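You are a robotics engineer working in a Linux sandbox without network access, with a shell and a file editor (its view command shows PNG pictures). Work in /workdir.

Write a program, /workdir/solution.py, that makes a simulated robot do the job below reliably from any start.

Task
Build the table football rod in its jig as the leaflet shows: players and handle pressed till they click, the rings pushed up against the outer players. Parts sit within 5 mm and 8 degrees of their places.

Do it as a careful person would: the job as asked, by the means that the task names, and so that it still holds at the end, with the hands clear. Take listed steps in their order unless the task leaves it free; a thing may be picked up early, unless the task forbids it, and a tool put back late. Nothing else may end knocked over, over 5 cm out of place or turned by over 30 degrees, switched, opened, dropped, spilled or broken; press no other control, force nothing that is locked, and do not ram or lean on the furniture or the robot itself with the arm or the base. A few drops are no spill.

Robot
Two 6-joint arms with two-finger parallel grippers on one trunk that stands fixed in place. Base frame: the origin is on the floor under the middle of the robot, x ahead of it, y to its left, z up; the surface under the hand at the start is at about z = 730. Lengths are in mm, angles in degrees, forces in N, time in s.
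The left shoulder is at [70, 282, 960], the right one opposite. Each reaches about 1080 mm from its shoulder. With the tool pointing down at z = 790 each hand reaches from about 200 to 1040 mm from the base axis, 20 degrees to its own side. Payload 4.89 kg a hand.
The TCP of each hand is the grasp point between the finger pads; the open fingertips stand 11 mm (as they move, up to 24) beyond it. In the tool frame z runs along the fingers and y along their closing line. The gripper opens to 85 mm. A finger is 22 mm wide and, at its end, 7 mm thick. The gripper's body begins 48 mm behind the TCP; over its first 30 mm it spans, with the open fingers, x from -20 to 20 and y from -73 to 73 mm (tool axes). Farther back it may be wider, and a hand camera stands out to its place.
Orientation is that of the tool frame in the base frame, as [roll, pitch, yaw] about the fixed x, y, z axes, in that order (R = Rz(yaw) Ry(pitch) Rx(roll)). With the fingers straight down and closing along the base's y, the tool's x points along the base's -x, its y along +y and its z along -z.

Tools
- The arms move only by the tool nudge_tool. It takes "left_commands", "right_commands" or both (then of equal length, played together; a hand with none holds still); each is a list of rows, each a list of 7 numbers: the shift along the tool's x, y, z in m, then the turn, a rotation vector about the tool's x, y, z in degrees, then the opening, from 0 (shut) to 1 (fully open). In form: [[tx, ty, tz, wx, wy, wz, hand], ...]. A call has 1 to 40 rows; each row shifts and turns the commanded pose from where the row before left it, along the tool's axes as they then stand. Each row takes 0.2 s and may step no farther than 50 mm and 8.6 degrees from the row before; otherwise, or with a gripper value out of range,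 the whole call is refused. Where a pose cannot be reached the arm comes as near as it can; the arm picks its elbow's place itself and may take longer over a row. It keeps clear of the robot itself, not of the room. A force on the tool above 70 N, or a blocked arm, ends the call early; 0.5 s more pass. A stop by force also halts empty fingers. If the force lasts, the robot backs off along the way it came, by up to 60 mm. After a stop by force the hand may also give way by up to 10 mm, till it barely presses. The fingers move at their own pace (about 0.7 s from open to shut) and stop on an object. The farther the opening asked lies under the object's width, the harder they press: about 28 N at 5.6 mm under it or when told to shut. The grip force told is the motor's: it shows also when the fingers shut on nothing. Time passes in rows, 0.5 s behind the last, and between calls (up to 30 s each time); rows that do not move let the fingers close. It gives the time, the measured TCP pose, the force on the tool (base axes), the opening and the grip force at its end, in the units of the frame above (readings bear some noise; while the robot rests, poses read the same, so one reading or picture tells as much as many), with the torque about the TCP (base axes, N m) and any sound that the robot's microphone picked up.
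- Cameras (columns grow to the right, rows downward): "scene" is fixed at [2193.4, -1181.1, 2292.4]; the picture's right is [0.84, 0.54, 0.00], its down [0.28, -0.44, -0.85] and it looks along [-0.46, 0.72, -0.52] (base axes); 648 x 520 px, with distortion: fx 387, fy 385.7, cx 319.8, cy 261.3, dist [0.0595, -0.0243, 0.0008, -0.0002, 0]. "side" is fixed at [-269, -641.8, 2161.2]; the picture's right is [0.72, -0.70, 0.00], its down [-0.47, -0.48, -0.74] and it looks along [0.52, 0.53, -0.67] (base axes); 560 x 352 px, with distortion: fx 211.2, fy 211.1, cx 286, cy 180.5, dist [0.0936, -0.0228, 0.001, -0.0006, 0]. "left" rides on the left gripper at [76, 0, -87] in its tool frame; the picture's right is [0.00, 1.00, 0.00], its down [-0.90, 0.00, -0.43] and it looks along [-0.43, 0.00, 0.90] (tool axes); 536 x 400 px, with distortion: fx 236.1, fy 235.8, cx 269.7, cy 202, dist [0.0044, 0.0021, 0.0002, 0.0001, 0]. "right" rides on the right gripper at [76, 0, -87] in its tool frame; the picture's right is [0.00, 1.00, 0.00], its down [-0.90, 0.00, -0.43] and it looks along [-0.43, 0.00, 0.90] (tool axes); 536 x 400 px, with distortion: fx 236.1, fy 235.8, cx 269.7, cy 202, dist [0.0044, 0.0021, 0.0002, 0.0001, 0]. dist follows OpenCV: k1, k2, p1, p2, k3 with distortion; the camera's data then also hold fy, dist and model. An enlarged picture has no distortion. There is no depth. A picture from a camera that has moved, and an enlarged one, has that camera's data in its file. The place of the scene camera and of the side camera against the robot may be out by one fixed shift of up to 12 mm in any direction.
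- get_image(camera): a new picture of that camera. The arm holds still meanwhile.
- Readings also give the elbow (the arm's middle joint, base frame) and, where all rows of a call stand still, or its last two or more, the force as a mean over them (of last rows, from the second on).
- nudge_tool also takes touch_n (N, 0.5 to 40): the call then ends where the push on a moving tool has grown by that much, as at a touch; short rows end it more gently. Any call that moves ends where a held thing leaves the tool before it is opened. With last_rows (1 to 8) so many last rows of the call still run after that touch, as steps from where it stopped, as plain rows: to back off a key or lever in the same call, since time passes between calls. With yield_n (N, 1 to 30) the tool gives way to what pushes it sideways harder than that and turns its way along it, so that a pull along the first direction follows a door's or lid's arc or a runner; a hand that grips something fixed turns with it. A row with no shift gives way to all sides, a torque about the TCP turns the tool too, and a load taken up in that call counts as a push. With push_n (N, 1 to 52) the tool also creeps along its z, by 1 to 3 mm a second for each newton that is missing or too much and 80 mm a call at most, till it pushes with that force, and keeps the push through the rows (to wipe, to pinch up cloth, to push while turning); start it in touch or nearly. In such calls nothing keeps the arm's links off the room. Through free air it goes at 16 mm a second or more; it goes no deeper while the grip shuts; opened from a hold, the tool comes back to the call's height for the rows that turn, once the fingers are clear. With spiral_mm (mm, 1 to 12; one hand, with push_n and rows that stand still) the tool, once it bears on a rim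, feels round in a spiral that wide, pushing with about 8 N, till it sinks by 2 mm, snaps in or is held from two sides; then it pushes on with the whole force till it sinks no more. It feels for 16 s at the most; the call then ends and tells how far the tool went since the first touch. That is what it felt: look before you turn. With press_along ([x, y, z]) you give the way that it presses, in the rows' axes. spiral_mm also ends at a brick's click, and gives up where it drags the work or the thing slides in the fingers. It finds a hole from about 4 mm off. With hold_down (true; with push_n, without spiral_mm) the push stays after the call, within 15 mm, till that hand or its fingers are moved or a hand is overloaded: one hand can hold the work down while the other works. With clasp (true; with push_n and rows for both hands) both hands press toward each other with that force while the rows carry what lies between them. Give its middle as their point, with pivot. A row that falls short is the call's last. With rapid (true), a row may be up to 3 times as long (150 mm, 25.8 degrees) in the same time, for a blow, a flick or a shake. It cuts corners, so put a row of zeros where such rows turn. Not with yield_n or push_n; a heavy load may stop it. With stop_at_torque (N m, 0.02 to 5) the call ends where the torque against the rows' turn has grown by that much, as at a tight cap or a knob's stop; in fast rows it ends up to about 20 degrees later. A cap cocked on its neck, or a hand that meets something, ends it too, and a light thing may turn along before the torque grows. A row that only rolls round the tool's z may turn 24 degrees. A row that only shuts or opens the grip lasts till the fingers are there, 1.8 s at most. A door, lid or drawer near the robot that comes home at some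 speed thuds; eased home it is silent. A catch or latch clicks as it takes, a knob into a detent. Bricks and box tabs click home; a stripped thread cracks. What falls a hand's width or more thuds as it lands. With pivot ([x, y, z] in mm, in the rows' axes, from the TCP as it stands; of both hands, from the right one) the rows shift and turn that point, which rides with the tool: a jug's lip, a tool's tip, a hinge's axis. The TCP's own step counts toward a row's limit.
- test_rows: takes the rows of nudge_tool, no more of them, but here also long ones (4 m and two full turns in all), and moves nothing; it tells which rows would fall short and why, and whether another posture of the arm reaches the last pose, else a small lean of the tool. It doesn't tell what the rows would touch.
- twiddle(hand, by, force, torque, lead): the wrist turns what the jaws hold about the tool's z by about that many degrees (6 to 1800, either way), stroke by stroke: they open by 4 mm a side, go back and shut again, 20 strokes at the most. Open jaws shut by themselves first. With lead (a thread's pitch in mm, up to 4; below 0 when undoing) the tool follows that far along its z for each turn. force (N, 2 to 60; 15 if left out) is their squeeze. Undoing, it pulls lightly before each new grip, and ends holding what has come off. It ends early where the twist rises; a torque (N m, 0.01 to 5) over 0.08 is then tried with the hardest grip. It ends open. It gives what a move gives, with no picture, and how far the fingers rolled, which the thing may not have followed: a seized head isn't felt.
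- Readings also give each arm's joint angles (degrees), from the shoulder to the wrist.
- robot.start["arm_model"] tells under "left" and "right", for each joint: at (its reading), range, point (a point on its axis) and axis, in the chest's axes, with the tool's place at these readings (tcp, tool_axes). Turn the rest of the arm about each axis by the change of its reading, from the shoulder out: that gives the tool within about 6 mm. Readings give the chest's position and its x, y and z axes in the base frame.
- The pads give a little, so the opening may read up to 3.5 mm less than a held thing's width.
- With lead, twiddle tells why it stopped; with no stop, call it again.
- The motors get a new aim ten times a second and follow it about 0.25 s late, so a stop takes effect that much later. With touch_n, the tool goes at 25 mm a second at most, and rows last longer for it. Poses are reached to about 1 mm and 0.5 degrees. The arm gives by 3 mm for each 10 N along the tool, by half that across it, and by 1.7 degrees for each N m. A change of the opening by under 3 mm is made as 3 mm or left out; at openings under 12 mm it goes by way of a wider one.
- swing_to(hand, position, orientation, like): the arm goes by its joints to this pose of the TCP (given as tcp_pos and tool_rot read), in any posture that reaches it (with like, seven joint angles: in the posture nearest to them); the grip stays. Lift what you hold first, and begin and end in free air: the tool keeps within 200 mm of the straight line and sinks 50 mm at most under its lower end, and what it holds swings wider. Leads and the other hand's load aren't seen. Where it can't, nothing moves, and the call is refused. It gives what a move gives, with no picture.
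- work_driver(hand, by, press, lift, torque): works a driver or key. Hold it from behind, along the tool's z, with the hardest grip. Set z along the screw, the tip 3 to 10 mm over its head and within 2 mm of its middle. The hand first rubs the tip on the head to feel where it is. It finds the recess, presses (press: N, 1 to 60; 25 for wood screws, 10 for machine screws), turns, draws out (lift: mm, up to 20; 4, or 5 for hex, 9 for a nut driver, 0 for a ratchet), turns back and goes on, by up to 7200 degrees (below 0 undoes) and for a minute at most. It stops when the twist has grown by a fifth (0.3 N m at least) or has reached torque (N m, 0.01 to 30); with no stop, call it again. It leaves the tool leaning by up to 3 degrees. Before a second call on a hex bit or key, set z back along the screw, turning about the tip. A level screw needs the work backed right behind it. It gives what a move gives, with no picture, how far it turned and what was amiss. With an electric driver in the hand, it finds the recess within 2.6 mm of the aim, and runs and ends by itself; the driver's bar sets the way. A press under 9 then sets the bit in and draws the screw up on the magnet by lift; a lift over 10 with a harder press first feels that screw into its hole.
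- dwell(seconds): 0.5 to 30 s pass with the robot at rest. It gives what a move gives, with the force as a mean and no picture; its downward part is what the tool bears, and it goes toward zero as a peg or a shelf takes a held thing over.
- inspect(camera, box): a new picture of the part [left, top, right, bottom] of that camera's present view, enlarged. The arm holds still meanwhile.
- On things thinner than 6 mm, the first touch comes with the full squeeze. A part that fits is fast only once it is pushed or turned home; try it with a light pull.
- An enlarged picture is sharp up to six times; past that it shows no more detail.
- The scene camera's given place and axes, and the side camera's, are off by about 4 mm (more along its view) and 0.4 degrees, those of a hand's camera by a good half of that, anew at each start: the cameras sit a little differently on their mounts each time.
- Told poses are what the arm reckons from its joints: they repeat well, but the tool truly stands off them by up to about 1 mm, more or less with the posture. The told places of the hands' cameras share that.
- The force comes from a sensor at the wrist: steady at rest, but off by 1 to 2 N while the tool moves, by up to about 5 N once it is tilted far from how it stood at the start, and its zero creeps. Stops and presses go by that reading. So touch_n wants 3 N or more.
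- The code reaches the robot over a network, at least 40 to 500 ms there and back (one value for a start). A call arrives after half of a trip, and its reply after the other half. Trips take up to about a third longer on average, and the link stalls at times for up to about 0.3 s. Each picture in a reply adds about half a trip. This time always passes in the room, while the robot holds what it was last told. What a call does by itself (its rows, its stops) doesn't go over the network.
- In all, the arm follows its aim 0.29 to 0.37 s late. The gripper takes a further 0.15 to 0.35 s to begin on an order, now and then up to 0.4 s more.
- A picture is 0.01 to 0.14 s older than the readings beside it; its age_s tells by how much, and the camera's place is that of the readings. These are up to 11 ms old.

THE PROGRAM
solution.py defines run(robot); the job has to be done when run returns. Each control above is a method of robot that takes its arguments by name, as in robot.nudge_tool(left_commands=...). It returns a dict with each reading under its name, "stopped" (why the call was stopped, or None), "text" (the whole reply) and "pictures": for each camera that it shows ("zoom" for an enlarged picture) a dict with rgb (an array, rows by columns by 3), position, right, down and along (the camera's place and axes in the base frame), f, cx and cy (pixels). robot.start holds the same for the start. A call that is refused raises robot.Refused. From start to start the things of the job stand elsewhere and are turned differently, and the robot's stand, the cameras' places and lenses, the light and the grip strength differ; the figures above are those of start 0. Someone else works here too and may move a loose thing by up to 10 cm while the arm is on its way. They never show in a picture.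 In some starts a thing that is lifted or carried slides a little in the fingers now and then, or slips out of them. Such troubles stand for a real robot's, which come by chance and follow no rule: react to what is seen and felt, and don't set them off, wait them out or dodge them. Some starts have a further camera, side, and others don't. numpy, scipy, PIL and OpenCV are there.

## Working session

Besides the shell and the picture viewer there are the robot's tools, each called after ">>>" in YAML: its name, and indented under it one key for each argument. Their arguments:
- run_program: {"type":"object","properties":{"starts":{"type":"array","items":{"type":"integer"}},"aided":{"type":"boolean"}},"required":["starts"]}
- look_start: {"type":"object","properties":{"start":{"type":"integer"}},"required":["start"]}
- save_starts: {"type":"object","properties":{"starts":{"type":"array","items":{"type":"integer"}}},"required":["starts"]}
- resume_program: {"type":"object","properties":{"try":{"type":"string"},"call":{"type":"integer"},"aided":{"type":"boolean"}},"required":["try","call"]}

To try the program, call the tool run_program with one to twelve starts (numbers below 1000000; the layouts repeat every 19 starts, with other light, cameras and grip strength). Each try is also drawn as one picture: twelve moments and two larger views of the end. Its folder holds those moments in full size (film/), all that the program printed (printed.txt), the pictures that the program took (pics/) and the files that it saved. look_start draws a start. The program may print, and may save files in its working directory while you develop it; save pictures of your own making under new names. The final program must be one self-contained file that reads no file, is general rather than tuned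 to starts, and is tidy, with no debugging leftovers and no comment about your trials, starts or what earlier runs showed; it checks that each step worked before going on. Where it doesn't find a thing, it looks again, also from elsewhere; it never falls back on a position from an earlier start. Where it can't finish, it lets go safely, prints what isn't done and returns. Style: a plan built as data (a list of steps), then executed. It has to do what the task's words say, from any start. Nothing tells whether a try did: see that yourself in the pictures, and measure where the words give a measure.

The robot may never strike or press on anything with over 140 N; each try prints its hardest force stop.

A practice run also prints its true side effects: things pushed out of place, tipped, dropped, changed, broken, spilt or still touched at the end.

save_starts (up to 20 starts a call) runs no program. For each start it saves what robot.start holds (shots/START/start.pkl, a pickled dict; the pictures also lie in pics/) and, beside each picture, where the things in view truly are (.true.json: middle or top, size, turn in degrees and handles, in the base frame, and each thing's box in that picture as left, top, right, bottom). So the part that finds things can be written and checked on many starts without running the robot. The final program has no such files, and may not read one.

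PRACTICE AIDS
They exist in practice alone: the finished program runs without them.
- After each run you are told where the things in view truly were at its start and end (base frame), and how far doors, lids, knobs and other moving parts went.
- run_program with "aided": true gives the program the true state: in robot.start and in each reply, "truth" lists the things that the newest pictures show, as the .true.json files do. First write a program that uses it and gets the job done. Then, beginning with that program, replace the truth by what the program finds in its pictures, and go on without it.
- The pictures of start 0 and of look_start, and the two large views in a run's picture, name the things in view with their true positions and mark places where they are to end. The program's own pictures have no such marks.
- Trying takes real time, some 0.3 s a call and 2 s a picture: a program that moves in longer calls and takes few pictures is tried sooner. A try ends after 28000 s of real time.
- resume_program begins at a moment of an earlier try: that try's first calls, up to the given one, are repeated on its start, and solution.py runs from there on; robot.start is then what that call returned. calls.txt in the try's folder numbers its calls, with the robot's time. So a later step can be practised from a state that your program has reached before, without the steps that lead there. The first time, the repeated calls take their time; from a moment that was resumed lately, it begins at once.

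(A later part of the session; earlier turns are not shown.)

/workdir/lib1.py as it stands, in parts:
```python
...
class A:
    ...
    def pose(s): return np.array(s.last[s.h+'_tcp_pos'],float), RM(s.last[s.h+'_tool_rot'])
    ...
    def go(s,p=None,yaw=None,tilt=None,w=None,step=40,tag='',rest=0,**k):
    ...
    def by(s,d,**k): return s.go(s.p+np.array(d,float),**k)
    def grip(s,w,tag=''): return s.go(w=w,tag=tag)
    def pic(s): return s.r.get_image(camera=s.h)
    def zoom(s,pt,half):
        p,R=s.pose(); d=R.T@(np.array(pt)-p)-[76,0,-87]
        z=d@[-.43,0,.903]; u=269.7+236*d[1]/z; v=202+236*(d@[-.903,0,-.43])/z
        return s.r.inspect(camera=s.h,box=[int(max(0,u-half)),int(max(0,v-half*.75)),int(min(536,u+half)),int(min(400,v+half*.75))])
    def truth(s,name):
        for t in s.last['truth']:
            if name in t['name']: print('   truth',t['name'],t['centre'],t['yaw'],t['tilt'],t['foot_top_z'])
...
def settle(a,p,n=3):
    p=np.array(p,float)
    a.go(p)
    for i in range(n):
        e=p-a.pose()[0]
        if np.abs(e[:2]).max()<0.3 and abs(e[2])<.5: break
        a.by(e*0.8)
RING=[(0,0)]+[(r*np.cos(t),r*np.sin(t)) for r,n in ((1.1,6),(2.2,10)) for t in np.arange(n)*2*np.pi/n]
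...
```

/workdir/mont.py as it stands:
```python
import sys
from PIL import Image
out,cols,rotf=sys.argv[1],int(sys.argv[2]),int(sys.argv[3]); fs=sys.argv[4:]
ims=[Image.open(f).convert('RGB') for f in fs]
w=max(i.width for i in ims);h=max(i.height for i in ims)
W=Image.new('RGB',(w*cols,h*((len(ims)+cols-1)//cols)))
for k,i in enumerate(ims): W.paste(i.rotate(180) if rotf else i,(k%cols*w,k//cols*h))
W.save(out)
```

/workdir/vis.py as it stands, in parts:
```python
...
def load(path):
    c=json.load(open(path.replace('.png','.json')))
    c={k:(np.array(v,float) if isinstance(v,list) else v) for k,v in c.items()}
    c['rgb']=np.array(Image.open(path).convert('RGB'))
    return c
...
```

>>> resume_program:
  try: "014_start1"
  call: 132
  aided: true

```text
start 1: the program ran to its end; ended at 540 s after 227 calls; force stops 0; side effects: none; picture: runs/016_start1/film.png
truly, at the start (base frame, mm): player back shell middle [395.0, 318.0, 739.0], turned -118.0 degrees; player back shell middle [344.0, -220.0, 739.0], turned -4.0 degrees; player back shell middle [558.0, -427.0, 739.0], turned 103.0 degrees; football rod middle [631.0, -80.0, 758.0], turned 0.0 degrees; spacer middle [572.0, 74.0, 749.0], turned 0.0 degrees; buffer middle [572.0, -74.0, 751.0], turned 91.0 degrees; spacer middle [572.0, 149.0, 749.0], turned 0.0 degrees; buffer middle [572.0, -139.0, 751.0], turned -90.0 degrees; bearing middle [572.0, 5.0, 753.0], turned 180.0 degrees; player front shell middle [325.0, 133.0, 737.0], turned 11.0 degrees; player front shell middle [307.0, -75.0, 737.0], turned -1.0 degrees; player front shell middle [323.0, -465.0, 737.0], turned 11.0 degrees; rod handle middle [572.0, -255.0, 750.0], turned -2.0 degrees; leaflet middle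 [770.0, -185.0, 863.0], turned -92.0 degrees
truly, at the end (base frame, mm): player back shell middle [455.0, 149.0, 770.0], turned -90.0 degrees; player back shell middle [456.0, -39.0, 770.0], turned -90.0 degrees; player back shell middle [457.0, -229.0, 770.0], turned -90.0 degrees; football rod middle [475.0, -73.0, 775.0], turned 0.0 degrees; spacer middle [478.0, -349.0, 736.0], turned -80.0 degrees; buffer middle [572.0, -74.0, 751.0], turned 91.0 degrees; spacer middle [572.0, 149.0, 749.0], turned 0.0 degrees; buffer middle [476.0, -277.0, 774.0], turned 0.0 degrees; bearing middle [475.0, -381.0, 749.0], turned 72.0 degrees; player front shell middle [455.0, 149.0, 782.0], turned -90.0 degrees; player front shell middle [456.0, -39.0, 782.0], turned -90.0 degrees; player front shell middle [457.0, -230.0, 782.0], turned -90.0 degrees; rod handle middle [572.0, -255.0, 750.0], turned -2.0 degrees; leaflet middle [770.0, -185.0, 863.0], turned -92.0 degrees
   off (1, 0) [ 0.3 -0.1] IN [-0.3 15.6 -0.2] [0.1, -2.3, -0.8] 32.7
   off (-1, 0) [-0.6 -0.7] IN [ 0.1 14.5 -0.9] [-0.7, -5.0, -0.3] 32.7
   off (0, 1) [0.4 1.7] IN [ 0.5 15.1  0.3] [-0.8, -4.9, -0.1] 32.7
   off (0, -1) [ 0.  -0.9] IN [ 0.1 15.  -0.1] [-0.1, -5.0, -0.7] 32.7
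   off (1.7, 0) [ 1.5 -0.4] IN [-0.1 15.9 -0.2] [-0.2, -2.4, -1.2] 32.7
   off (-1.7, 0) [-2.2  0. ] IN [-0.5 14.9  0. ] [-0.5, -3.0, 0.1] 33.3
   off (0, 1.7) [0.1 1.9] IN [ 0.1 14.6  0. ] [-0.5, -3.4, 0.1] 32.7
   off (0, -1.7) [-0.2 -1.7] IN [-0.2 15.  -0.2] [-0.2, -4.1, -0.8] 32.7
   off (2.4, 0) [2.2 0.4] IN [ 0.5 14.8  0. ] [-0.6, -3.5, -0.1] 32.7
   off (-2.4, 0) [-2.4 -0.2] IN [-0.5 15.2 -0.2] [-0.1, -4.4, -0.8] 32.7
   off (0, 0.01) [-0.3 -0.7] IN [ 0.  15.2 -0.7] [-1.1, -4.3, -0.9] 32.7
slide r t 434.4 at [474.4, -280.7, 789.3] [179.6, -0.2, 90.2] F [0.1, -0.4, -0.3] M [0.1, -0.01, -0.01] w 33.6 3.7 
slide r t 436.9 at [474.7, -268.4, 789.4] [179.6, -0.2, 90.2] F [-0.6, 0.1, -0.3] M [-0.01, -0.08, 0.0] w 33.6 3.5 
   truth buffer [572.0, -74.0, 751.0] 91.0 90 [734.0, 768.0]
   truth buffer [475.0, -277.0, 774.0] 2.0 90 [757.0, 791.0]
   truth football rod [475.0, -73.0, 775.0] 0.0 90 [762.0, 787.0]
grip r t 450.9 at [572.4, 3.6, 767.5] [-179.9, 0.3, 89.7] F [2.4, -0.5, 1.2] M [0.02, -0.06, 0.02] w 36.0 24.8 
lift r t 452.3 at [571.9, 3.5, 826.5] [-179.8, 0.3, 89.7] F [0.2, -0.5, -0.6] M [0.09, 0.01, -0.03] w 36.0 24.6 
   truth bearing [571.0, 5.0, 812.0] 1.0 90 [794.0, 830.0]
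   off (0, 0) [0.3 0.2] IN [ 0.2 15.8 -0.5] [-0.5, -1.0, -1.4] 36.0
   off (1, 0) [0.9 0.1] IN [ 0.2 16.2 -0.5] [-0.7, -0.9, -1.9] 36.0
   off (-1, 0) [-1.2 -0.8] stopped [ 0.4  6.4 -0.5] [-0.5, -2.8, -0.9] 36.0
   off (0, 1) [-0.2  0.4] stopped [ 0.1  6.4 -0.7] [-0.1, -2.6, -1.4] 35.7
   off (0, -1) [ 0.3 -1. ] stopped [0.1 6.6 0.3] [0.0, -1.7, 0.2] 35.7
   off (1.7, 0) [ 1.5 -0.2] IN [-0.3 15.9 -0.5] [-0.2, -0.3, -0.5] 35.7
   off (-1.7, 0) [-1.6 -0.4] stopped [-0.3  6.3 -0.5] [-0.2, -2.6, -0.4] 35.7
   off (0, 1.7) [0.  1.8] stopped [-0.5  6.3 -0.3] [0.3, -2.5, -1.2] 35.7
   off (0, -1.7) [-0.3 -1.2] stopped [-0.1  6.2  0.4] [-0.3, -2.0, 0.2] 35.7
   off (2.4, 0) [2.2 0.5] stopped [-0.3  7.3 -0.2] [-0.4, 0.1, -2.3] 35.7
   off (-2.4, 0) [-2.  -0.1] stopped [-0.2  6.1  0. ] [-0.1, -2.3, -0.2] 35.7
   off (0, 0.01) [-0.2  0.3] stopped [0.1 6.4 0.7] [-0.7, -2.2, -0.2] 35.7
   truth bearing [475.0, -381.0, 749.0] 72.0 98 [729.0, 769.0]
   truth football rod [475.0, -73.0, 775.0] 0.0 90 [762.0, 787.0]
```

```bash
cd /workdir; cat runs/016_start1/printed.txt | cut -c1-220
```

```text
grip r t 242.6 at [571.9, 69.5, 765.4] [179.9, -0.1, 89.9] F [2.5, -0.4, 1.5] M [0.04, -0.07, -0.03] w 29.7 24.8 
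lift r t 244.0 at [570.4, 69.5, 824.8] [-179.9, -0.1, 89.9] F [-0.3, -0.4, -0.3] M [0.08, -0.06, -0.03] w 29.7 24.5 
   truth spacer [570.0, 74.0, 809.0] 0.0 90 [793.0, 824.0]
   truth spacer [572.0, 149.0, 749.0] 0.0 90 [733.0, 764.0]
   off (0, 0) [0.2 0. ] IN [ 0.2 15.6 -0.4] [-0.1, -0.5, -0.4] 29.7
resync [-1.44  1.36  0.56]
   off (1, 0) [ 1.6 -0.1] IN [ 0.6 15.7  0.2] [0.2, -0.2, -0.4] 29.7
   off (-1, 0) [-1.4 -0.7] stopped [ 0.2  7.4 -0.9] [-0.6, -2.2, -0.1] 29.7
   off (0, 1) [-0.4  0.5] stopped [-0.3  7.4 -0.1] [0.1, -2.8, -1.0] 29.7
   off (0, -1) [-0.2 -1.1] stopped [ 0.1  7.9 -0.5] [-0.3, -1.3, -0.1] 30.0
   off (1.7, 0) [1.6 0.3] IN [ 0.1 16.   0.2] [0.4, -0.3, -0.2] 30.0
   off (-1.7, 0) [-1.4 -0.1] stopped [-0.1  8.   0.2] [0.3, -2.1, -0.5] 30.0
   off (0, 1.7) [0.4 2.1] stopped [0.  8.1 0.4] [0.0, -1.5, -0.6] 30.0
   off (0, -1.7) [ 0.2 -1.4] stopped [-0.3  8.1  0.2] [-0.6, -2.1, -0.7] 30.0
   off (2.4, 0) [ 3.2 -0.2] IN [-0.1 15.3 -0.1] [-1.1, -0.7, -0.2] 30.0
   off (-2.4, 0) [-2.6  0.1] stopped [0.  8.1 0.1] [-0.6, -1.9, -0.3] 30.0
   off (0, 0.01) [-0.3 -1.1] stopped [-0.4  8.2 -1. ] [-0.2, -2.1, -0.6] 30.0
   truth spacer [475.0, -375.0, 745.0] -6.0 90 [727.0, 763.0]
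   truth spacer [572.0, 149.0, 749.0] 0.0 90 [733.0, 764.0]
   truth football rod [475.0, -73.0, 775.0] 0.0 90 [762.0, 787.0]
grip r t 343.3 at [572.3, -139.5, 766.9] [179.6, -0.2, 90.2] F [0.5, -0.2, 0.5] M [0.07, -0.12, -0.03] w 32.7 2.3 
lift r t 344.7 at [571.6, -139.8, 826.5] [179.6, -0.2, 90.2] F [0.1, -0.9, -0.8] M [0.15, -0.02, 0.0] w 32.7 2.0 
   truth buffer [572.0, -74.0, 751.0] 91.0 90 [734.0, 768.0]
   truth buffer [571.0, -139.0, 811.0] -10.0 90 [794.0, 827.0]
   off (0, 0) [ 0.2 -0.2] IN [-0.3 14.4  0.4] [0.1, -5.4, 1.6] 32.7
   off (1, 0) [ 0.3 -0.1] IN [-0.3 15.6 -0.2] [0.1, -2.3, -0.8] 32.7
   off (-1, 0) [-0.6 -0.7] IN [ 0.1 14.5 -0.9] [-0.7, -5.0, -0.3] 32.7
   off (0, 1) [0.4 1.7] IN [ 0.5 15.1  0.3] [-0.8, -4.9, -0.1] 32.7
   off (0, -1) [ 0.  -0.9] IN [ 0.1 15.  -0.1] [-0.1, -5.0, -0.7] 32.7
   off (1.7, 0) [ 1.5 -0.4] IN [-0.1 15.9 -0.2] [-0.2, -2.4, -1.2] 32.7
   off (-1.7, 0) [-2.2  0. ] IN [-0.5 14.9  0. ] [-0.5, -3.0, 0.1] 33.3
   off (0, 1.7) [0.1 1.9] IN [ 0.1 14.6  0. ] [-0.5, -3.4, 0.1] 32.7
   off (0, -1.7) [-0.2 -1.7] IN [-0.2 15.  -0.2] [-0.2, -4.1, -0.8] 32.7
   off (2.4, 0) [2.2 0.4] IN [ 0.5 14.8  0. ] [-0.6, -3.5, -0.1] 32.7
   off (-2.4, 0) [-2.4 -0.2] IN [-0.5 15.2 -0.2] [-0.1, -4.4, -0.8] 32.7
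   off (0, 0.01) [-0.3 -0.7] IN [ 0.  15.2 -0.7] [-1.1, -4.3, -0.9] 32.7
slide r t 434.4 at [474.4, -280.7, 789.3] [179.6, -0.2, 90.2] F [0.1, -0.4, -0.3] M [0.1, -0.01, -0.01] w 33.6 3.7 
slide r t 436.9 at [474.7, -268.4, 789.4] [179.6, -0.2, 90.2] F [-0.6, 0.1, -0.3] M [-0.01, -0.08, 0.0] w 33.6 3.5 
   truth buffer [572.0, -74.0, 751.0] 91.0 90 [734.0, 768.0]
   truth buffer [475.0, -277.0, 774.0] 2.0 90 [757.0, 791.0]
   truth football rod [475.0, -73.0, 775.0] 0.0 90 [762.0, 787.0]
grip r t 450.9 at [572.4, 3.6, 767.5] [-179.9, 0.3, 89.7] F [2.4, -0.5, 1.2] M [0.02, -0.06, 0.02] w 36.0 24.8 
lift r t 452.3 at [571.9, 3.5, 826.5] [-179.8, 0.3, 89.7] F [0.2, -0.5, -0.6] M [0.09, 0.01, -0.03] w 36.0 24.6 
   truth bearing [571.0, 5.0, 812.0] 1.0 90 [794.0, 830.0]
   off (0, 0) [0.3 0.2] IN [ 0.2 15.8 -0.5] [-0.5, -1.0, -1.4] 36.0
   off (1, 0) [0.9 0.1] IN [ 0.2 16.2 -0.5] [-0.7, -0.9, -1.9] 36.0
   off (-1, 0) [-1.2 -0.8] stopped [ 0.4  6.4 -0.5] [-0.5, -2.8, -0.9] 36.0
   off (0, 1) [-0.2  0.4] stopped [ 0.1  6.4 -0.7] [-0.1, -2.6, -1.4] 35.7
   off (0, -1) [ 0.3 -1. ] stopped [0.1 6.6 0.3] [0.0, -1.7, 0.2] 35.7
   off (1.7, 0) [ 1.5 -0.2] IN [-0.3 15.9 -0.5] [-0.2, -0.3, -0.5] 35.7
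   off (-1.7, 0) [-1.6 -0.4] stopped [-0.3  6.3 -0.5] [-0.2, -2.6, -0.4] 35.7
   off (0, 1.7) [0.  1.8] stopped [-0.5  6.3 -0.3] [0.3, -2.5, -1.2] 35.7
   off (0, -1.7) [-0.3 -1.2] stopped [-0.1  6.2  0.4] [-0.3, -2.0, 0.2] 35.7
   off (2.4, 0) [2.2 0.5] stopped [-0.3  7.3 -0.2] [-0.4, 0.1, -2.3] 35.7
   off (-2.4, 0) [-2.  -0.1] stopped [-0.2  6.1  0. ] [-0.1, -2.3, -0.2] 35.7
   off (0, 0.01) [-0.2  0.3] stopped [0.1 6.4 0.7] [-0.7, -2.2, -0.2] 35.7
   truth bearing [475.0, -381.0, 749.0] 72.0 98 [729.0, 769.0]
   truth football rod [475.0, -73.0, 775.0] 0.0 90 [762.0, 787.0]
```

```bash
cd /workdir; cat lib1.py > solution.py; cat >> solution.py <<'EOF'
def run(robot):
    L=A(robot,'left'); a=R=A(robot,'right')
    X,Y,Z=475.2,-40.7,775
    def sync(a):
        p,Rm=a.pose(); a.p=p; a.R=Rm
    R.go([450,-300,950],-90)
    back=15
    g=np.array([572,-255.6-back,765.])
    a.go([*g[:2],860],-90,w=50); a.pic()
    settle(a,g+[0,0,25]); a.go(g,step=10); a.grip(0,'grip'); a.by([0,0,60],step=20,tag='lift'); a.truth('handle'); a.pic()
    end=Y-335
    p=np.array([X,end-50-back-30,790]); a.go([*p[:2],830]); a.go(p); a.pic()
    for off in RING:
        p=np.array([X+off[0],end-50-back-5,790+off[1]])
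        settle(a,p)
        if off==(0,0): a.pic(); a.zoom([X,end,Z],80); a.truth('handle')
        a.by([0,16,0],step=2,touch_n=8,tag='thread')
        if not a.last['stopped']: break
        sync(a); a.go([a.p[0],p[1],a.p[2]],step=5)
    a.by([0,70,0],step=3,touch_n=6,tag='slide'); a.truth('handle'); a.truth('football')
    for i in range(8):
        a.by([0,1.5,0],step=1,rest=2,tag='press'); a.truth('handle'); a.truth('football')
        if 'snap' in a.last['text'] or 'click' in a.last['text']: break
    a.by([0,-4,0],rest=2,tag='back'); a.by([0,-4,0],rest=2,tag='back');a.by([0,-3,0],rest=2,tag='back')
    a.grip(50); a.by([0,0,70],step=20); a.pic(); a.truth('')
EOF
```

```text
(no output)
```

>>> resume_program:
  try: "014_start1"
  call: 132
  aided: true

```text
start 1: the program ran to its end; ended at 270 s after 32 calls; force stops 0; side effects: none; picture: runs/017_start1/film.png
truly, at the start (base frame, mm): player back shell middle [395.0, 318.0, 739.0], turned -118.0 degrees; player back shell middle [344.0, -220.0, 739.0], turned -4.0 degrees; player back shell middle [558.0, -427.0, 739.0], turned 103.0 degrees; football rod middle [631.0, -80.0, 758.0], turned 0.0 degrees; spacer middle [572.0, 74.0, 749.0], turned 0.0 degrees; buffer middle [572.0, -74.0, 751.0], turned 91.0 degrees; spacer middle [572.0, 149.0, 749.0], turned 0.0 degrees; buffer middle [572.0, -139.0, 751.0], turned -90.0 degrees; bearing middle [572.0, 5.0, 753.0], turned 180.0 degrees; player front shell middle [325.0, 133.0, 737.0], turned 11.0 degrees; player front shell middle [307.0, -75.0, 737.0], turned -1.0 degrees; player front shell middle [323.0, -465.0, 737.0], turned 11.0 degrees; rod handle middle [572.0, -255.0, 750.0], turned -2.0 degrees; leaflet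 middle [770.0, -185.0, 863.0], turned -92.0 degrees
truly, at the end (base frame, mm): player back shell middle [456.0, 149.0, 770.0], turned -90.0 degrees; player back shell middle [456.0, -41.0, 770.0], turned -90.0 degrees; player back shell middle [456.0, -230.0, 770.0], turned -90.0 degrees; football rod middle [474.0, -77.0, 775.0], turned 0.0 degrees; spacer middle [572.0, 74.0, 749.0], turned 0.0 degrees; buffer middle [572.0, -74.0, 751.0], turned 91.0 degrees; spacer middle [572.0, 149.0, 749.0], turned 0.0 degrees; buffer middle [572.0, -139.0, 751.0], turned -90.0 degrees; bearing middle [572.0, 5.0, 753.0], turned 180.0 degrees; player front shell middle [456.0, 149.0, 782.0], turned -90.0 degrees; player front shell middle [456.0, -41.0, 782.0], turned -90.0 degrees; player front shell middle [456.0, -230.0, 782.0], turned -90.0 degrees; rod handle middle [474.0, -377.0, 774.0], turned 1.0 degrees; leaflet middle [770.0, -185.0, 863.0], turned -92.0 degrees
(right hand): touch
   truth rod handle [475.0, -374.0, 775.0] -14.0 90 [759.0, 791.0]
   truth football rod [475.0, -73.0, 775.0] 0.0 90 [762.0, 787.0]
press r t 257.4 at [475.3, -388.7, 790.5] [-180.0, 0.0, 89.9] F [0.0, -7.0, -1.6] M [-0.04, -0.01, 0.03] w 31.5 24.1 
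   truth rod handle [475.0, -374.0, 776.0] -26.0 90 [759.0, 792.0]
   truth football rod [475.0, -73.0, 775.0] 0.0 90 [762.0, 787.0]
press r t 259.0 at [474.9, -388.6, 790.3] [180.0, 0.2, 89.9] F [0.3, -10.8, -1.4] M [-0.05, 0.0, 0.02] w 31.5 24.7 
   truth rod handle [475.0, -374.0, 775.0] -34.0 90 [759.0, 792.0]
   truth football rod [475.0, -73.0, 775.0] 0.0 90 [762.0, 787.0]
press r t 260.6 at [474.8, -388.2, 790.3] [-180.0, 0.4, 89.8] F [0.3, -16.2, -1.0] M [-0.16, 0.0, 0.01] w 31.5 24.0 
   truth rod handle [475.0, -374.0, 775.0] -46.0 89 [758.0, 792.0]
   truth football rod [475.0, -73.0, 775.0] 0.0 90 [762.0, 787.0]
press r t 262.3 at [475.0, -387.0, 790.0] [-180.0, 0.4, 89.9] F [0.1, -17.0, -0.8] M [-0.13, -0.02, 0.02] w 31.5 24.7 heard: snap
   truth rod handle [475.0, -373.0, 775.0] -13.0 90 [759.0, 792.0]
   truth football rod [475.0, -73.0, 775.0] 0.0 90 [762.0, 788.0]
back r t 263.7 at [475.1, -387.4, 789.6] [180.0, 0.2, 89.9] F [0.3, -4.1, -1.7] M [-0.18, 0.02, -0.01] w 31.5 25.1 
back r t 265.1 at [474.6, -390.1, 790.1] [180.0, 0.2, 89.9] F [0.1, 0.4, -2.4] M [-0.2, -0.03, -0.05] w 31.5 24.6 
back r t 266.5 at [474.4, -391.6, 789.4] [-180.0, -0.1, 89.9] F [0.5, 6.8, -2.2] M [-0.17, 0.01, -0.07] w 31.5 24.6 
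resync [-0.32  2.4  -2.16]
resync [ 0.  -1.8  1.2]
   truth player back shell [456.0, 149.0, 770.0] -90.0 0 [761.0, 779.0]
   truth player back shell [456.0, -41.0, 770.0] -90.0 0 [761.0, 779.0]
   truth player back shell [456.0, -230.0, 770.0] -90.0 0 [761.0, 779.0]
   truth football rod [474.0, -77.0, 775.0] 0.0 90 [762.0, 787.0]
   truth spacer [572.0, 74.0, 749.0] 0.0 90 [733.0, 764.0]
   truth buffer [572.0, -74.0, 751.0] 91.0 90 [734.0, 768.0]
   truth spacer [572.0, 149.0, 749.0] 0.0 90 [733.0, 764.0]
   truth buffer [572.0, -139.0, 751.0] -90.0 90 [734.0, 768.0]
   truth bearing [572.0, 5.0, 753.0] 180.0 90 [735.0, 771.0]
   truth player front shell [456.0, 149.0, 782.0] -90.0 0 [775.0, 789.0]
   truth player front shell [456.0, -41.0, 782.0] -90.0 0 [775.0, 789.0]
   truth player front shell [456.0, -230.0, 782.0] -90.0 0 [775.0, 789.0]
   truth rod handle [474.0, -377.0, 774.0] 1.0 90 [758.0, 791.0]
   truth leaflet [770.0, -185.0, 863.0] -92.0 0 [730.0, 995.0]
```

```bash
cd /workdir; cat runs/017_start1/printed.txt | cut -c1-220 | head -50;  P=runs/017_start1/pics; python3 mont.py v/m.png 3 0 $P/1[3-9]*.png
```

```text
grip r t 240.4 at [572.2, -269.8, 764.8] [-180.0, -0.2, 89.9] F [-0.2, -0.4, 0.2] M [0.05, -0.09, -0.02] w 31.5 24.7 
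lift r t 241.8 at [572.2, -269.8, 824.6] [-180.0, -0.2, 89.9] F [-0.3, 0.2, -0.9] M [-0.03, -0.06, 0.01] w 31.5 24.6 
   truth rod handle [572.0, -255.0, 810.0] -4.0 90 [794.0, 826.0]
   truth rod handle [475.0, -431.0, 775.0] -4.0 90 [759.0, 791.0]
thread r t 251.8 at [474.7, -429.8, 790.1] [-180.0, -0.1, 89.9] F [0.3, -0.7, -1.9] M [-0.03, 0.0, 0.0] w 31.5 24.3 
slide r t 255.8 at [475.1, -388.9, 790.0] [-180.0, -0.1, 89.9] F [-0.2, -2.1, -0.8] M [-0.02, -0.01, 0.03] w 31.5 24.2 stopped in row 17 (right hand): touch
   truth rod handle [475.0, -374.0, 775.0] -14.0 90 [759.0, 791.0]
   truth football rod [475.0, -73.0, 775.0] 0.0 90 [762.0, 787.0]
press r t 257.4 at [475.3, -388.7, 790.5] [-180.0, 0.0, 89.9] F [0.0, -7.0, -1.6] M [-0.04, -0.01, 0.03] w 31.5 24.1 
   truth rod handle [475.0, -374.0, 776.0] -26.0 90 [759.0, 792.0]
   truth football rod [475.0, -73.0, 775.0] 0.0 90 [762.0, 787.0]
press r t 259.0 at [474.9, -388.6, 790.3] [180.0, 0.2, 89.9] F [0.3, -10.8, -1.4] M [-0.05, 0.0, 0.02] w 31.5 24.7 
   truth rod handle [475.0, -374.0, 775.0] -34.0 90 [759.0, 792.0]
   truth football rod [475.0, -73.0, 775.0] 0.0 90 [762.0, 787.0]
press r t 260.6 at [474.8, -388.2, 790.3] [-180.0, 0.4, 89.8] F [0.3, -16.2, -1.0] M [-0.16, 0.0, 0.01] w 31.5 24.0 
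   truth rod handle [475.0, -374.0, 775.0] -46.0 89 [758.0, 792.0]
   truth football rod [475.0, -73.0, 775.0] 0.0 90 [762.0, 787.0]
press r t 262.3 at [475.0, -387.0, 790.0] [-180.0, 0.4, 89.9] F [0.1, -17.0, -0.8] M [-0.13, -0.02, 0.02] w 31.5 24.7 heard: snap
   truth rod handle [475.0, -373.0, 775.0] -13.0 90 [759.0, 792.0]
   truth football rod [475.0, -73.0, 775.0] 0.0 90 [762.0, 788.0]
back r t 263.7 at [475.1, -387.4, 789.6] [180.0, 0.2, 89.9] F [0.3, -4.1, -1.7] M [-0.18, 0.02, -0.01] w 31.5 25.1 
back r t 265.1 at [474.6, -390.1, 790.1] [180.0, 0.2, 89.9] F [0.1, 0.4, -2.4] M [-0.2, -0.03, -0.05] w 31.5 24.6 
back r t 266.5 at [474.4, -391.6, 789.4] [-180.0, -0.1, 89.9] F [0.5, 6.8, -2.2] M [-0.17, 0.01, -0.07] w 31.5 24.6 
resync [-0.32  2.4  -2.16]
resync [ 0.  -1.8  1.2]
   truth player back shell [456.0, 149.0, 770.0] -90.0 0 [761.0, 779.0]
   truth player back shell [456.0, -41.0, 770.0] -90.0 0 [761.0, 779.0]
   truth player back shell [456.0, -230.0, 770.0] -90.0 0 [761.0, 779.0]
   truth football rod [474.0, -77.0, 775.0] 0.0 90 [762.0, 787.0]
   truth spacer [572.0, 74.0, 749.0] 0.0 90 [733.0, 764.0]
   truth buffer [572.0, -74.0, 751.0] 91.0 90 [734.0, 768.0]
   truth spacer [572.0, 149.0, 749.0] 0.0 90 [733.0, 764.0]
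   truth buffer [572.0, -139.0, 751.0] -90.0 90 [734.0, 768.0]
   truth bearing [572.0, 5.0, 753.0] 180.0 90 [735.0, 771.0]
   truth player front shell [456.0, 149.0, 782.0] -90.0 0 [775.0, 789.0]
   truth player front shell [456.0, -41.0, 782.0] -90.0 0 [775.0, 789.0]
   truth player front shell [456.0, -230.0, 782.0] -90.0 0 [775.0, 789.0]
   truth rod handle [474.0, -377.0, 774.0] 1.0 90 [758.0, 791.0]
   truth leaflet [770.0, -185.0, 863.0] -92.0 0 [730.0, 995.0]
```

View /workdir/v/m.png

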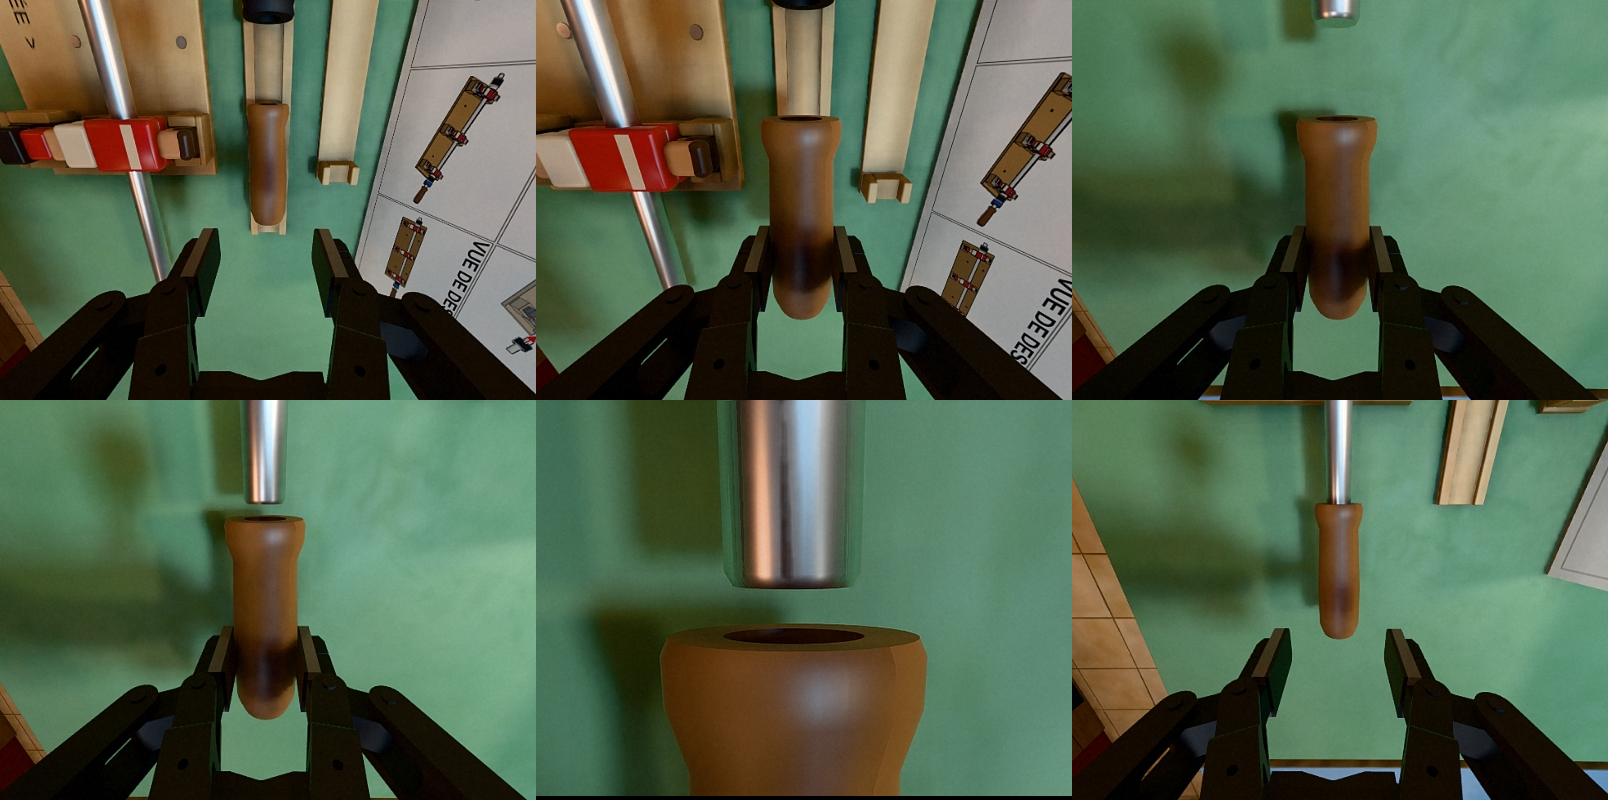

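```bash
cd /workdir; cat > lay.py <<'EOF'
import json,pickle,numpy as np,glob
np.set_printoptions(suppress=True,precision=1)
for n in range(19):
    T={}
    for f in glob.glob(f'shots/{n}/pics/*.true.json'):
        for t in json.load(open(f))['things']: T[(t['name'],tuple(t['centre']))]=t
    T=list(T.values()); s=pickle.load(open(f'shots/{n}/start.pkl','rb'))
    rod=[t for t in T if t['name']=='football rod'][0]['centre']; lf=[t for t in T if t['name']=='leaflet'][0]
    a=np.radians(lf['yaw']); u=np.array([np.cos(a),np.sin(a)]); v=np.array([-u[1],u[0]])
    c=np.array(lf['centre'][:2]); cs=[c+i*210*u+j*96.5*v for i in(-1,1) for j in(-1,1)]
    def d(p): q=np.array(p[:2])-c; return np.hypot(max(0,abs(q@u)-210),max(0,abs(q@v)-96.5))
    sh=[t for t in T if 'shell' in t['name']]
    print(n,'rod',rod[:2],'leaf',lf['centre'][:2],lf['yaw'],'minx-rx %.0f'%(min(p[0] for p in cs)-rod[0]),'d(rod) %.0f'%d(rod),'shell d',sorted(int(d(t['centre'])) for t in sh)[:2],'chest',s['chest position'],np.round(s['chest axes'][0],3),np.array(s['arm_model']['left'][0]['point']) if isinstance(s['arm_model']['left'],list) else '')
print(s['arm_model']['left']); print(s.keys()); print(s['text'])
EOF
python3 lay.py
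```

```text
Traceback (most recent call last):
  File "/workdir/lay.py", line 8, in <module>
    rod=[t for t in T if t['name']=='football rod'][0]['centre']; lf=[t for t in T if t['name']=='leaflet'][0]
                                                                     ~~~~~~~~~~~~~~~~~~~~~~~~~~~~~~~~~~~~~~^^^
IndexError: list index out of range
```

```bash
cd /workdir; sed -i "s/; lf=\[t for t in T if t\['name'\]=='leaflet'\]\[0\]/; lf=[t for t in T if t['name']=='leaflet']\n    if not lf: print(n,'no leaflet in truth',rod); continue\n    lf=lf[0]/" lay.py; python3 lay.py
```

```text
0 no leaflet in truth [781.0, -80.0, 758.0]
1 rod [631.0, -80.0] leaf [770.0, -185.0] -92.0 minx-rx 35 d(rod) 46 shell d [113, 328] chest [0.0, 0.1, 959.9] [ 1. -0.  0.] 
2 rod [681.0, -30.0] leaf [879.0, 87.0] -88.0 minx-rx 94 d(rod) 105 shell d [179, 349] chest [0.2, 0.2, 959.9] [ 1. -0.  0.] 
3 rod [731.0, -30.0] leaf [916.0, -131.0] -97.0 minx-rx 64 d(rod) 99 shell d [292, 318] chest [-0.0, 0.0, 959.9] [ 1. -0.  0.] 
4 rod [781.0, -80.0] leaf [992.0, -74.0] -91.0 minx-rx 111 d(rod) 114 shell d [367, 414] chest [0.1, -0.1, 960.0] [ 1. -0.  0.] 
5 no leaflet in truth [781.0, -130.0, 758.0]
6 rod [581.0, -130.0] leaf [784.0, -111.0] -93.0 minx-rx 96 d(rod) 105 shell d [229, 270] chest [-0.1, -0.0, 960.0] [ 1. -0.  0.] 
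7 rod [631.0, -30.0] leaf [804.0, 67.0] -80.0 minx-rx 41 d(rod) 91 shell d [180, 271] chest [-0.1, -0.1, 960.0] [ 1. -0.  0.] 
8 rod [731.0, -130.0] leaf [909.0, -130.0] -82.0 minx-rx 53 d(rod) 80 shell d [308, 323] chest [-0.0, 0.0, 960.0] [ 1. -0.  0.] 
9 rod [631.0, -30.0] leaf [808.0, -73.0] -92.0 minx-rx 73 d(rod) 82 shell d [241, 264] chest [-0.1, -0.0, 960.1] [ 1. -0.  0.] 
10 rod [781.0, -130.0] leaf [959.0, -43.0] -90.0 minx-rx 82 d(rod) 82 shell d [180, 312] chest [-0.0, 0.1, 959.9] [1. 0. 0.] 
11 rod [681.0, -30.0] leaf [826.0, -106.0] -93.0 minx-rx 38 d(rod) 52 shell d [265, 310] chest [0.0, 0.0, 960.1] [ 1. -0.  0.] 
12 rod [731.0, -80.0] leaf [896.0, -113.0] -84.0 minx-rx 47 d(rod) 64 shell d [225, 285] chest [-0.1, 0.1, 959.9] [ 1. -0.  0.] 
13 rod [681.0, -80.0] leaf [857.0, -44.0] -82.0 minx-rx 51 d(rod) 83 shell d [248, 315] chest [-0.0, -0.1, 960.0] [ 1. -0.  0.] 
14 rod [681.0, -80.0] leaf [838.0, 29.0] -82.0 minx-rx 32 d(rod) 74 shell d [158, 341] chest [0.0, -0.0, 960.2] [ 1. -0.  0.] 
15 rod [631.0, -130.0] leaf [799.0, -142.0] -87.0 minx-rx 61 d(rod) 71 shell d [204, 341] chest [0.1, -0.2, 960.2] [ 1. -0.  0.] 
16 rod [681.0, -30.0] leaf [814.0, -95.0] -92.0 minx-rx 29 d(rod) 39 shell d [290, 311] chest [-0.0, 0.0, 960.1] [ 1. -0.  0.] 
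17 no leaflet in truth [781.0, -80.0, 758.0]
18 rod [681.0, -30.0] leaf [869.0, -17.0] -90.0 minx-rx 92 d(rod) 92 shell d [289, 291] chest [0.0, -0.1, 960.0] [ 1. -0.  0.] 
{'at': [-15.79, 12.57, 0.0, 87.48, 100.07, 90.02, -15.86], 'range': [[-170.0, 170.0], [-95.0, 112.0], [0.0, 0.0], [2.0, 164.0], [-66.0, 273.0], [-170.0, 170.0], [-175.0, 175.0]], 'point': [[60.0, 420.0, 0.0], [97.6, 287.2, 0.0], [97.6, 287.2, 0.0], [150.9, 438.4, 414.8], [522.3, 543.4, 346.4], [556.9, 421.2, 346.4], [653.1, 448.5, 246.5]], 'axis': [[0.0, 0.0, -1.0], [-0.2721, 0.9623, 0.0], [0.0, 0.0, 0.0], [-0.2721, 0.9623, 0.0], [0.2721, -0.9623, 0.0], [0.9623, 0.2721, 0.0004], [-0.0003, -0.0004, 1.0]], 'slides': [False, False, False, False, False, False, False], 'tcp': [653.2, 448.5, 104.4], 'tool_axes': [[-1.0, 0.0012, -0.0003], [0.0012, 1.0, 0.0004], [0.0003, 0.0004, -1.0]]}
dict_keys(['stopped', 'text', 'clock', 'left_tcp_pos', 'left_tool_rot', 'left_wrist_force', 'left_moment', 'left_grip_width', 'left_grasp_force', 'left_joint angles', 'left_elbow', 'right_tcp_pos', 'right_tool_rot', 'right_wrist_force', 'right_moment', 'right_grip_width', 'right_grasp_force', 'right_joint angles', 'right_elbow', 'chest position', 'chest axes', 'head pan, tilt', 'pictures', 'arm_model'])
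clock: 0.0
left_tcp_pos: [653.3, 448.4, 1064.3]
left_tool_rot: [-180.0, 0.0, 179.9]
left_wrist_force: [0.0, 0.0, 0.0]
left_moment: [0.0, 0.0, 0.0]
left_grip_width: 85.3
left_grasp_force: 0.2
left_joint angles: [-15.8, 12.6, 0.0, 87.5, 100.1, 90.0, -15.9]
left_elbow: [151.0, 438.1, 1375.0]
right_tcp_pos: [621.8, -179.1, 982.9]
right_tool_rot: [-180.0, 0.0, 180.0]
right_wrist_force: [0.0, 0.0, 0.0]
right_moment: [0.0, 0.0, 0.0]
right_grip_width: 85.3
right_grasp_force: 0.0
right_joint angles: [10.5, 17.8, 0.0, 93.0, 110.9, 90.0, 10.5]
right_elbow: [186.1, -388.9, 1365.0]
chest position: [0.0, -0.1, 960.0]
chest axes: [[1.0, -0.0004, 0.0], [0.0004, 1.0, 0.0], [0.0, 0.0, 1.0]]
head pan, tilt: [1.3, 56.5]
```

```bash
mkdir -p /workdir/src; cd /workdir; cat > src/p0_pose.py <<'EOF'
import cv2
import numpy as np
from scipy.spatial.transform import Rotation


def frame(shift=(0, 0, 0), turn=(0, 0, 0)):
    """A 4x4 pose from a shift (mm) and a rotation vector (degrees)."""
    pose = np.eye(4)
    pose[:3, :3] = cv2.Rodrigues(np.radians(np.asarray(turn, float)))[0]
    pose[:3, 3] = shift
    return pose


def tool_pose(position, yaw=0.0, tilt=0.0):
    """Fingers down, the camera looking toward `yaw`; a positive tilt swings the camera in over the fingers."""
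    return frame(position, (0, 0, yaw)) @ frame(turn=(0, 180 + tilt, 0))


def inverse(pose):
    return np.linalg.inv(pose)


def carry(pose, points):
    return np.asarray(points, float) @ pose[:3, :3].T + pose[:3, 3]


def turn_of(pose):
    return Rotation.from_matrix(pose[:3, :3]).as_rotvec(degrees=True)


def unit(vectors):
    return vectors / np.maximum(np.linalg.norm(vectors, axis=-1, keepdims=True), 1e-9)


def dot(a, b):
    return (a * b).sum(-1)


EOF
cat > src/x_arm0.py <<'EOF'
class Arm:
    def __init__(self, robot, side):
        self.robot, self.side = robot, side
        start = robot.start
        self.base = np.array(start["arm_model"][side]["point"][0][:2]) + start["chest position"][:2]
        self.read(start)
        self.opening = min(self.width, 85)

    def read(self, reply):
        self.pose = frame(reply[self.side + "_tcp_pos"])
        self.pose[:3, :3] = Rotation.from_euler("xyz", reply[self.side + "_tool_rot"], degrees=True).as_matrix()
        self.width = reply[self.side + "_grip_width"]
        self.reply = reply

    def heading(self, pose):
        azimuth = np.degrees(np.arctan2(*(pose[:2, 3] - self.base)[::-1]))
        yaw = np.degrees(np.arctan2(-pose[0, 1], pose[1, 1]))
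        return azimuth + (yaw - azimuth + 180) % 360 - 180

    def rows(self, poses, step=45.0, turn=7.5):
        rows, last = [], self.pose
        for start, goal in zip([self.pose, *poses], poses):
            swing, shift = self.heading(goal) - self.heading(start), goal[:3, 3] - start[:3, 3]
            rest = turn_of(inverse(start) @ frame(turn=(0, 0, -swing)) @ goal)
            count = int(max(np.linalg.norm(shift) / step, (abs(swing) + np.linalg.norm(rest)) / turn)) + 1
            for share in np.arange(1, count + 1) / count:
                pose = frame(turn=(0, 0, swing * share)) @ start @ frame(turn=rest * share)
                pose[:3, 3] = start[:3, 3] + shift * share
                change, last = inverse(last) @ pose, pose
                rows.append(np.r_[change[:3, 3] / 1000, turn_of(change), self.opening / 85].tolist())
        return rows

    def go(self, *poses, step=45.0, **options):
        rows = self.rows(poses, step)
        for first in range(0, len(rows), 40):
            self.read(self.robot.nudge_tool(**{self.side + "_commands": rows[first:first + 40]}, **options))
        e=np.linalg.norm(self.pose[:3,3]-poses[-1][:3,3])
        if e>2: print('short',self.side,poses[-1][:3,3],e,[t for t in self.reply['text'].split('\n') if not t.startswith(('left','right','chest','head','clock'))])
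def run(robot):
    import json
    A={s:Arm(robot,s) for s in ('left','right')}
    T={}
    def note(r):
        for t in r.get('truth',[]): T[(t['name'],tuple(t['centre']))]=t
    note(robot.start)
    for s,a in A.items():
        p=a.pose.copy(); p[2,3]=max(p[2,3],1040)
        a.go(p,tool_pose([450,520*(1 if s=='left' else -1),1040],0,15))
    for s,views in (('right',[(450,-520),(730,-520),(730,-130),(450,-130)]),('left',[(730,260),(450,260)])):
        a=A[s]
        for x,y in views:
            a.go(tool_pose([x,y,1040],0,15)); note(robot.get_image(camera=s))
        rod=[t for t in T.values() if t['name']=='football rod'][0]['centre']
        J=np.array([rod[0]-176,rod[1]+40,730]); g=1 if s=='left' else -1
        for (x,y,z),yaw,tilt in (((10,100*g,160),0,0),((0,100*g+40,150),90,0),((0,100*g,110),0,35),((0,100*g-40,150),-90,0)):
            a.go(tool_pose(J+[x,y,z],yaw,tilt)); robot.get_image(camera=s)
        a.go(tool_pose([400,560*g,1000],0,0))
    json.dump(list(T.values()),open('truth.json','w'))
EOF
cat src/p0_pose.py src/x_arm0.py > solution.py
```

```text
(no output)
```

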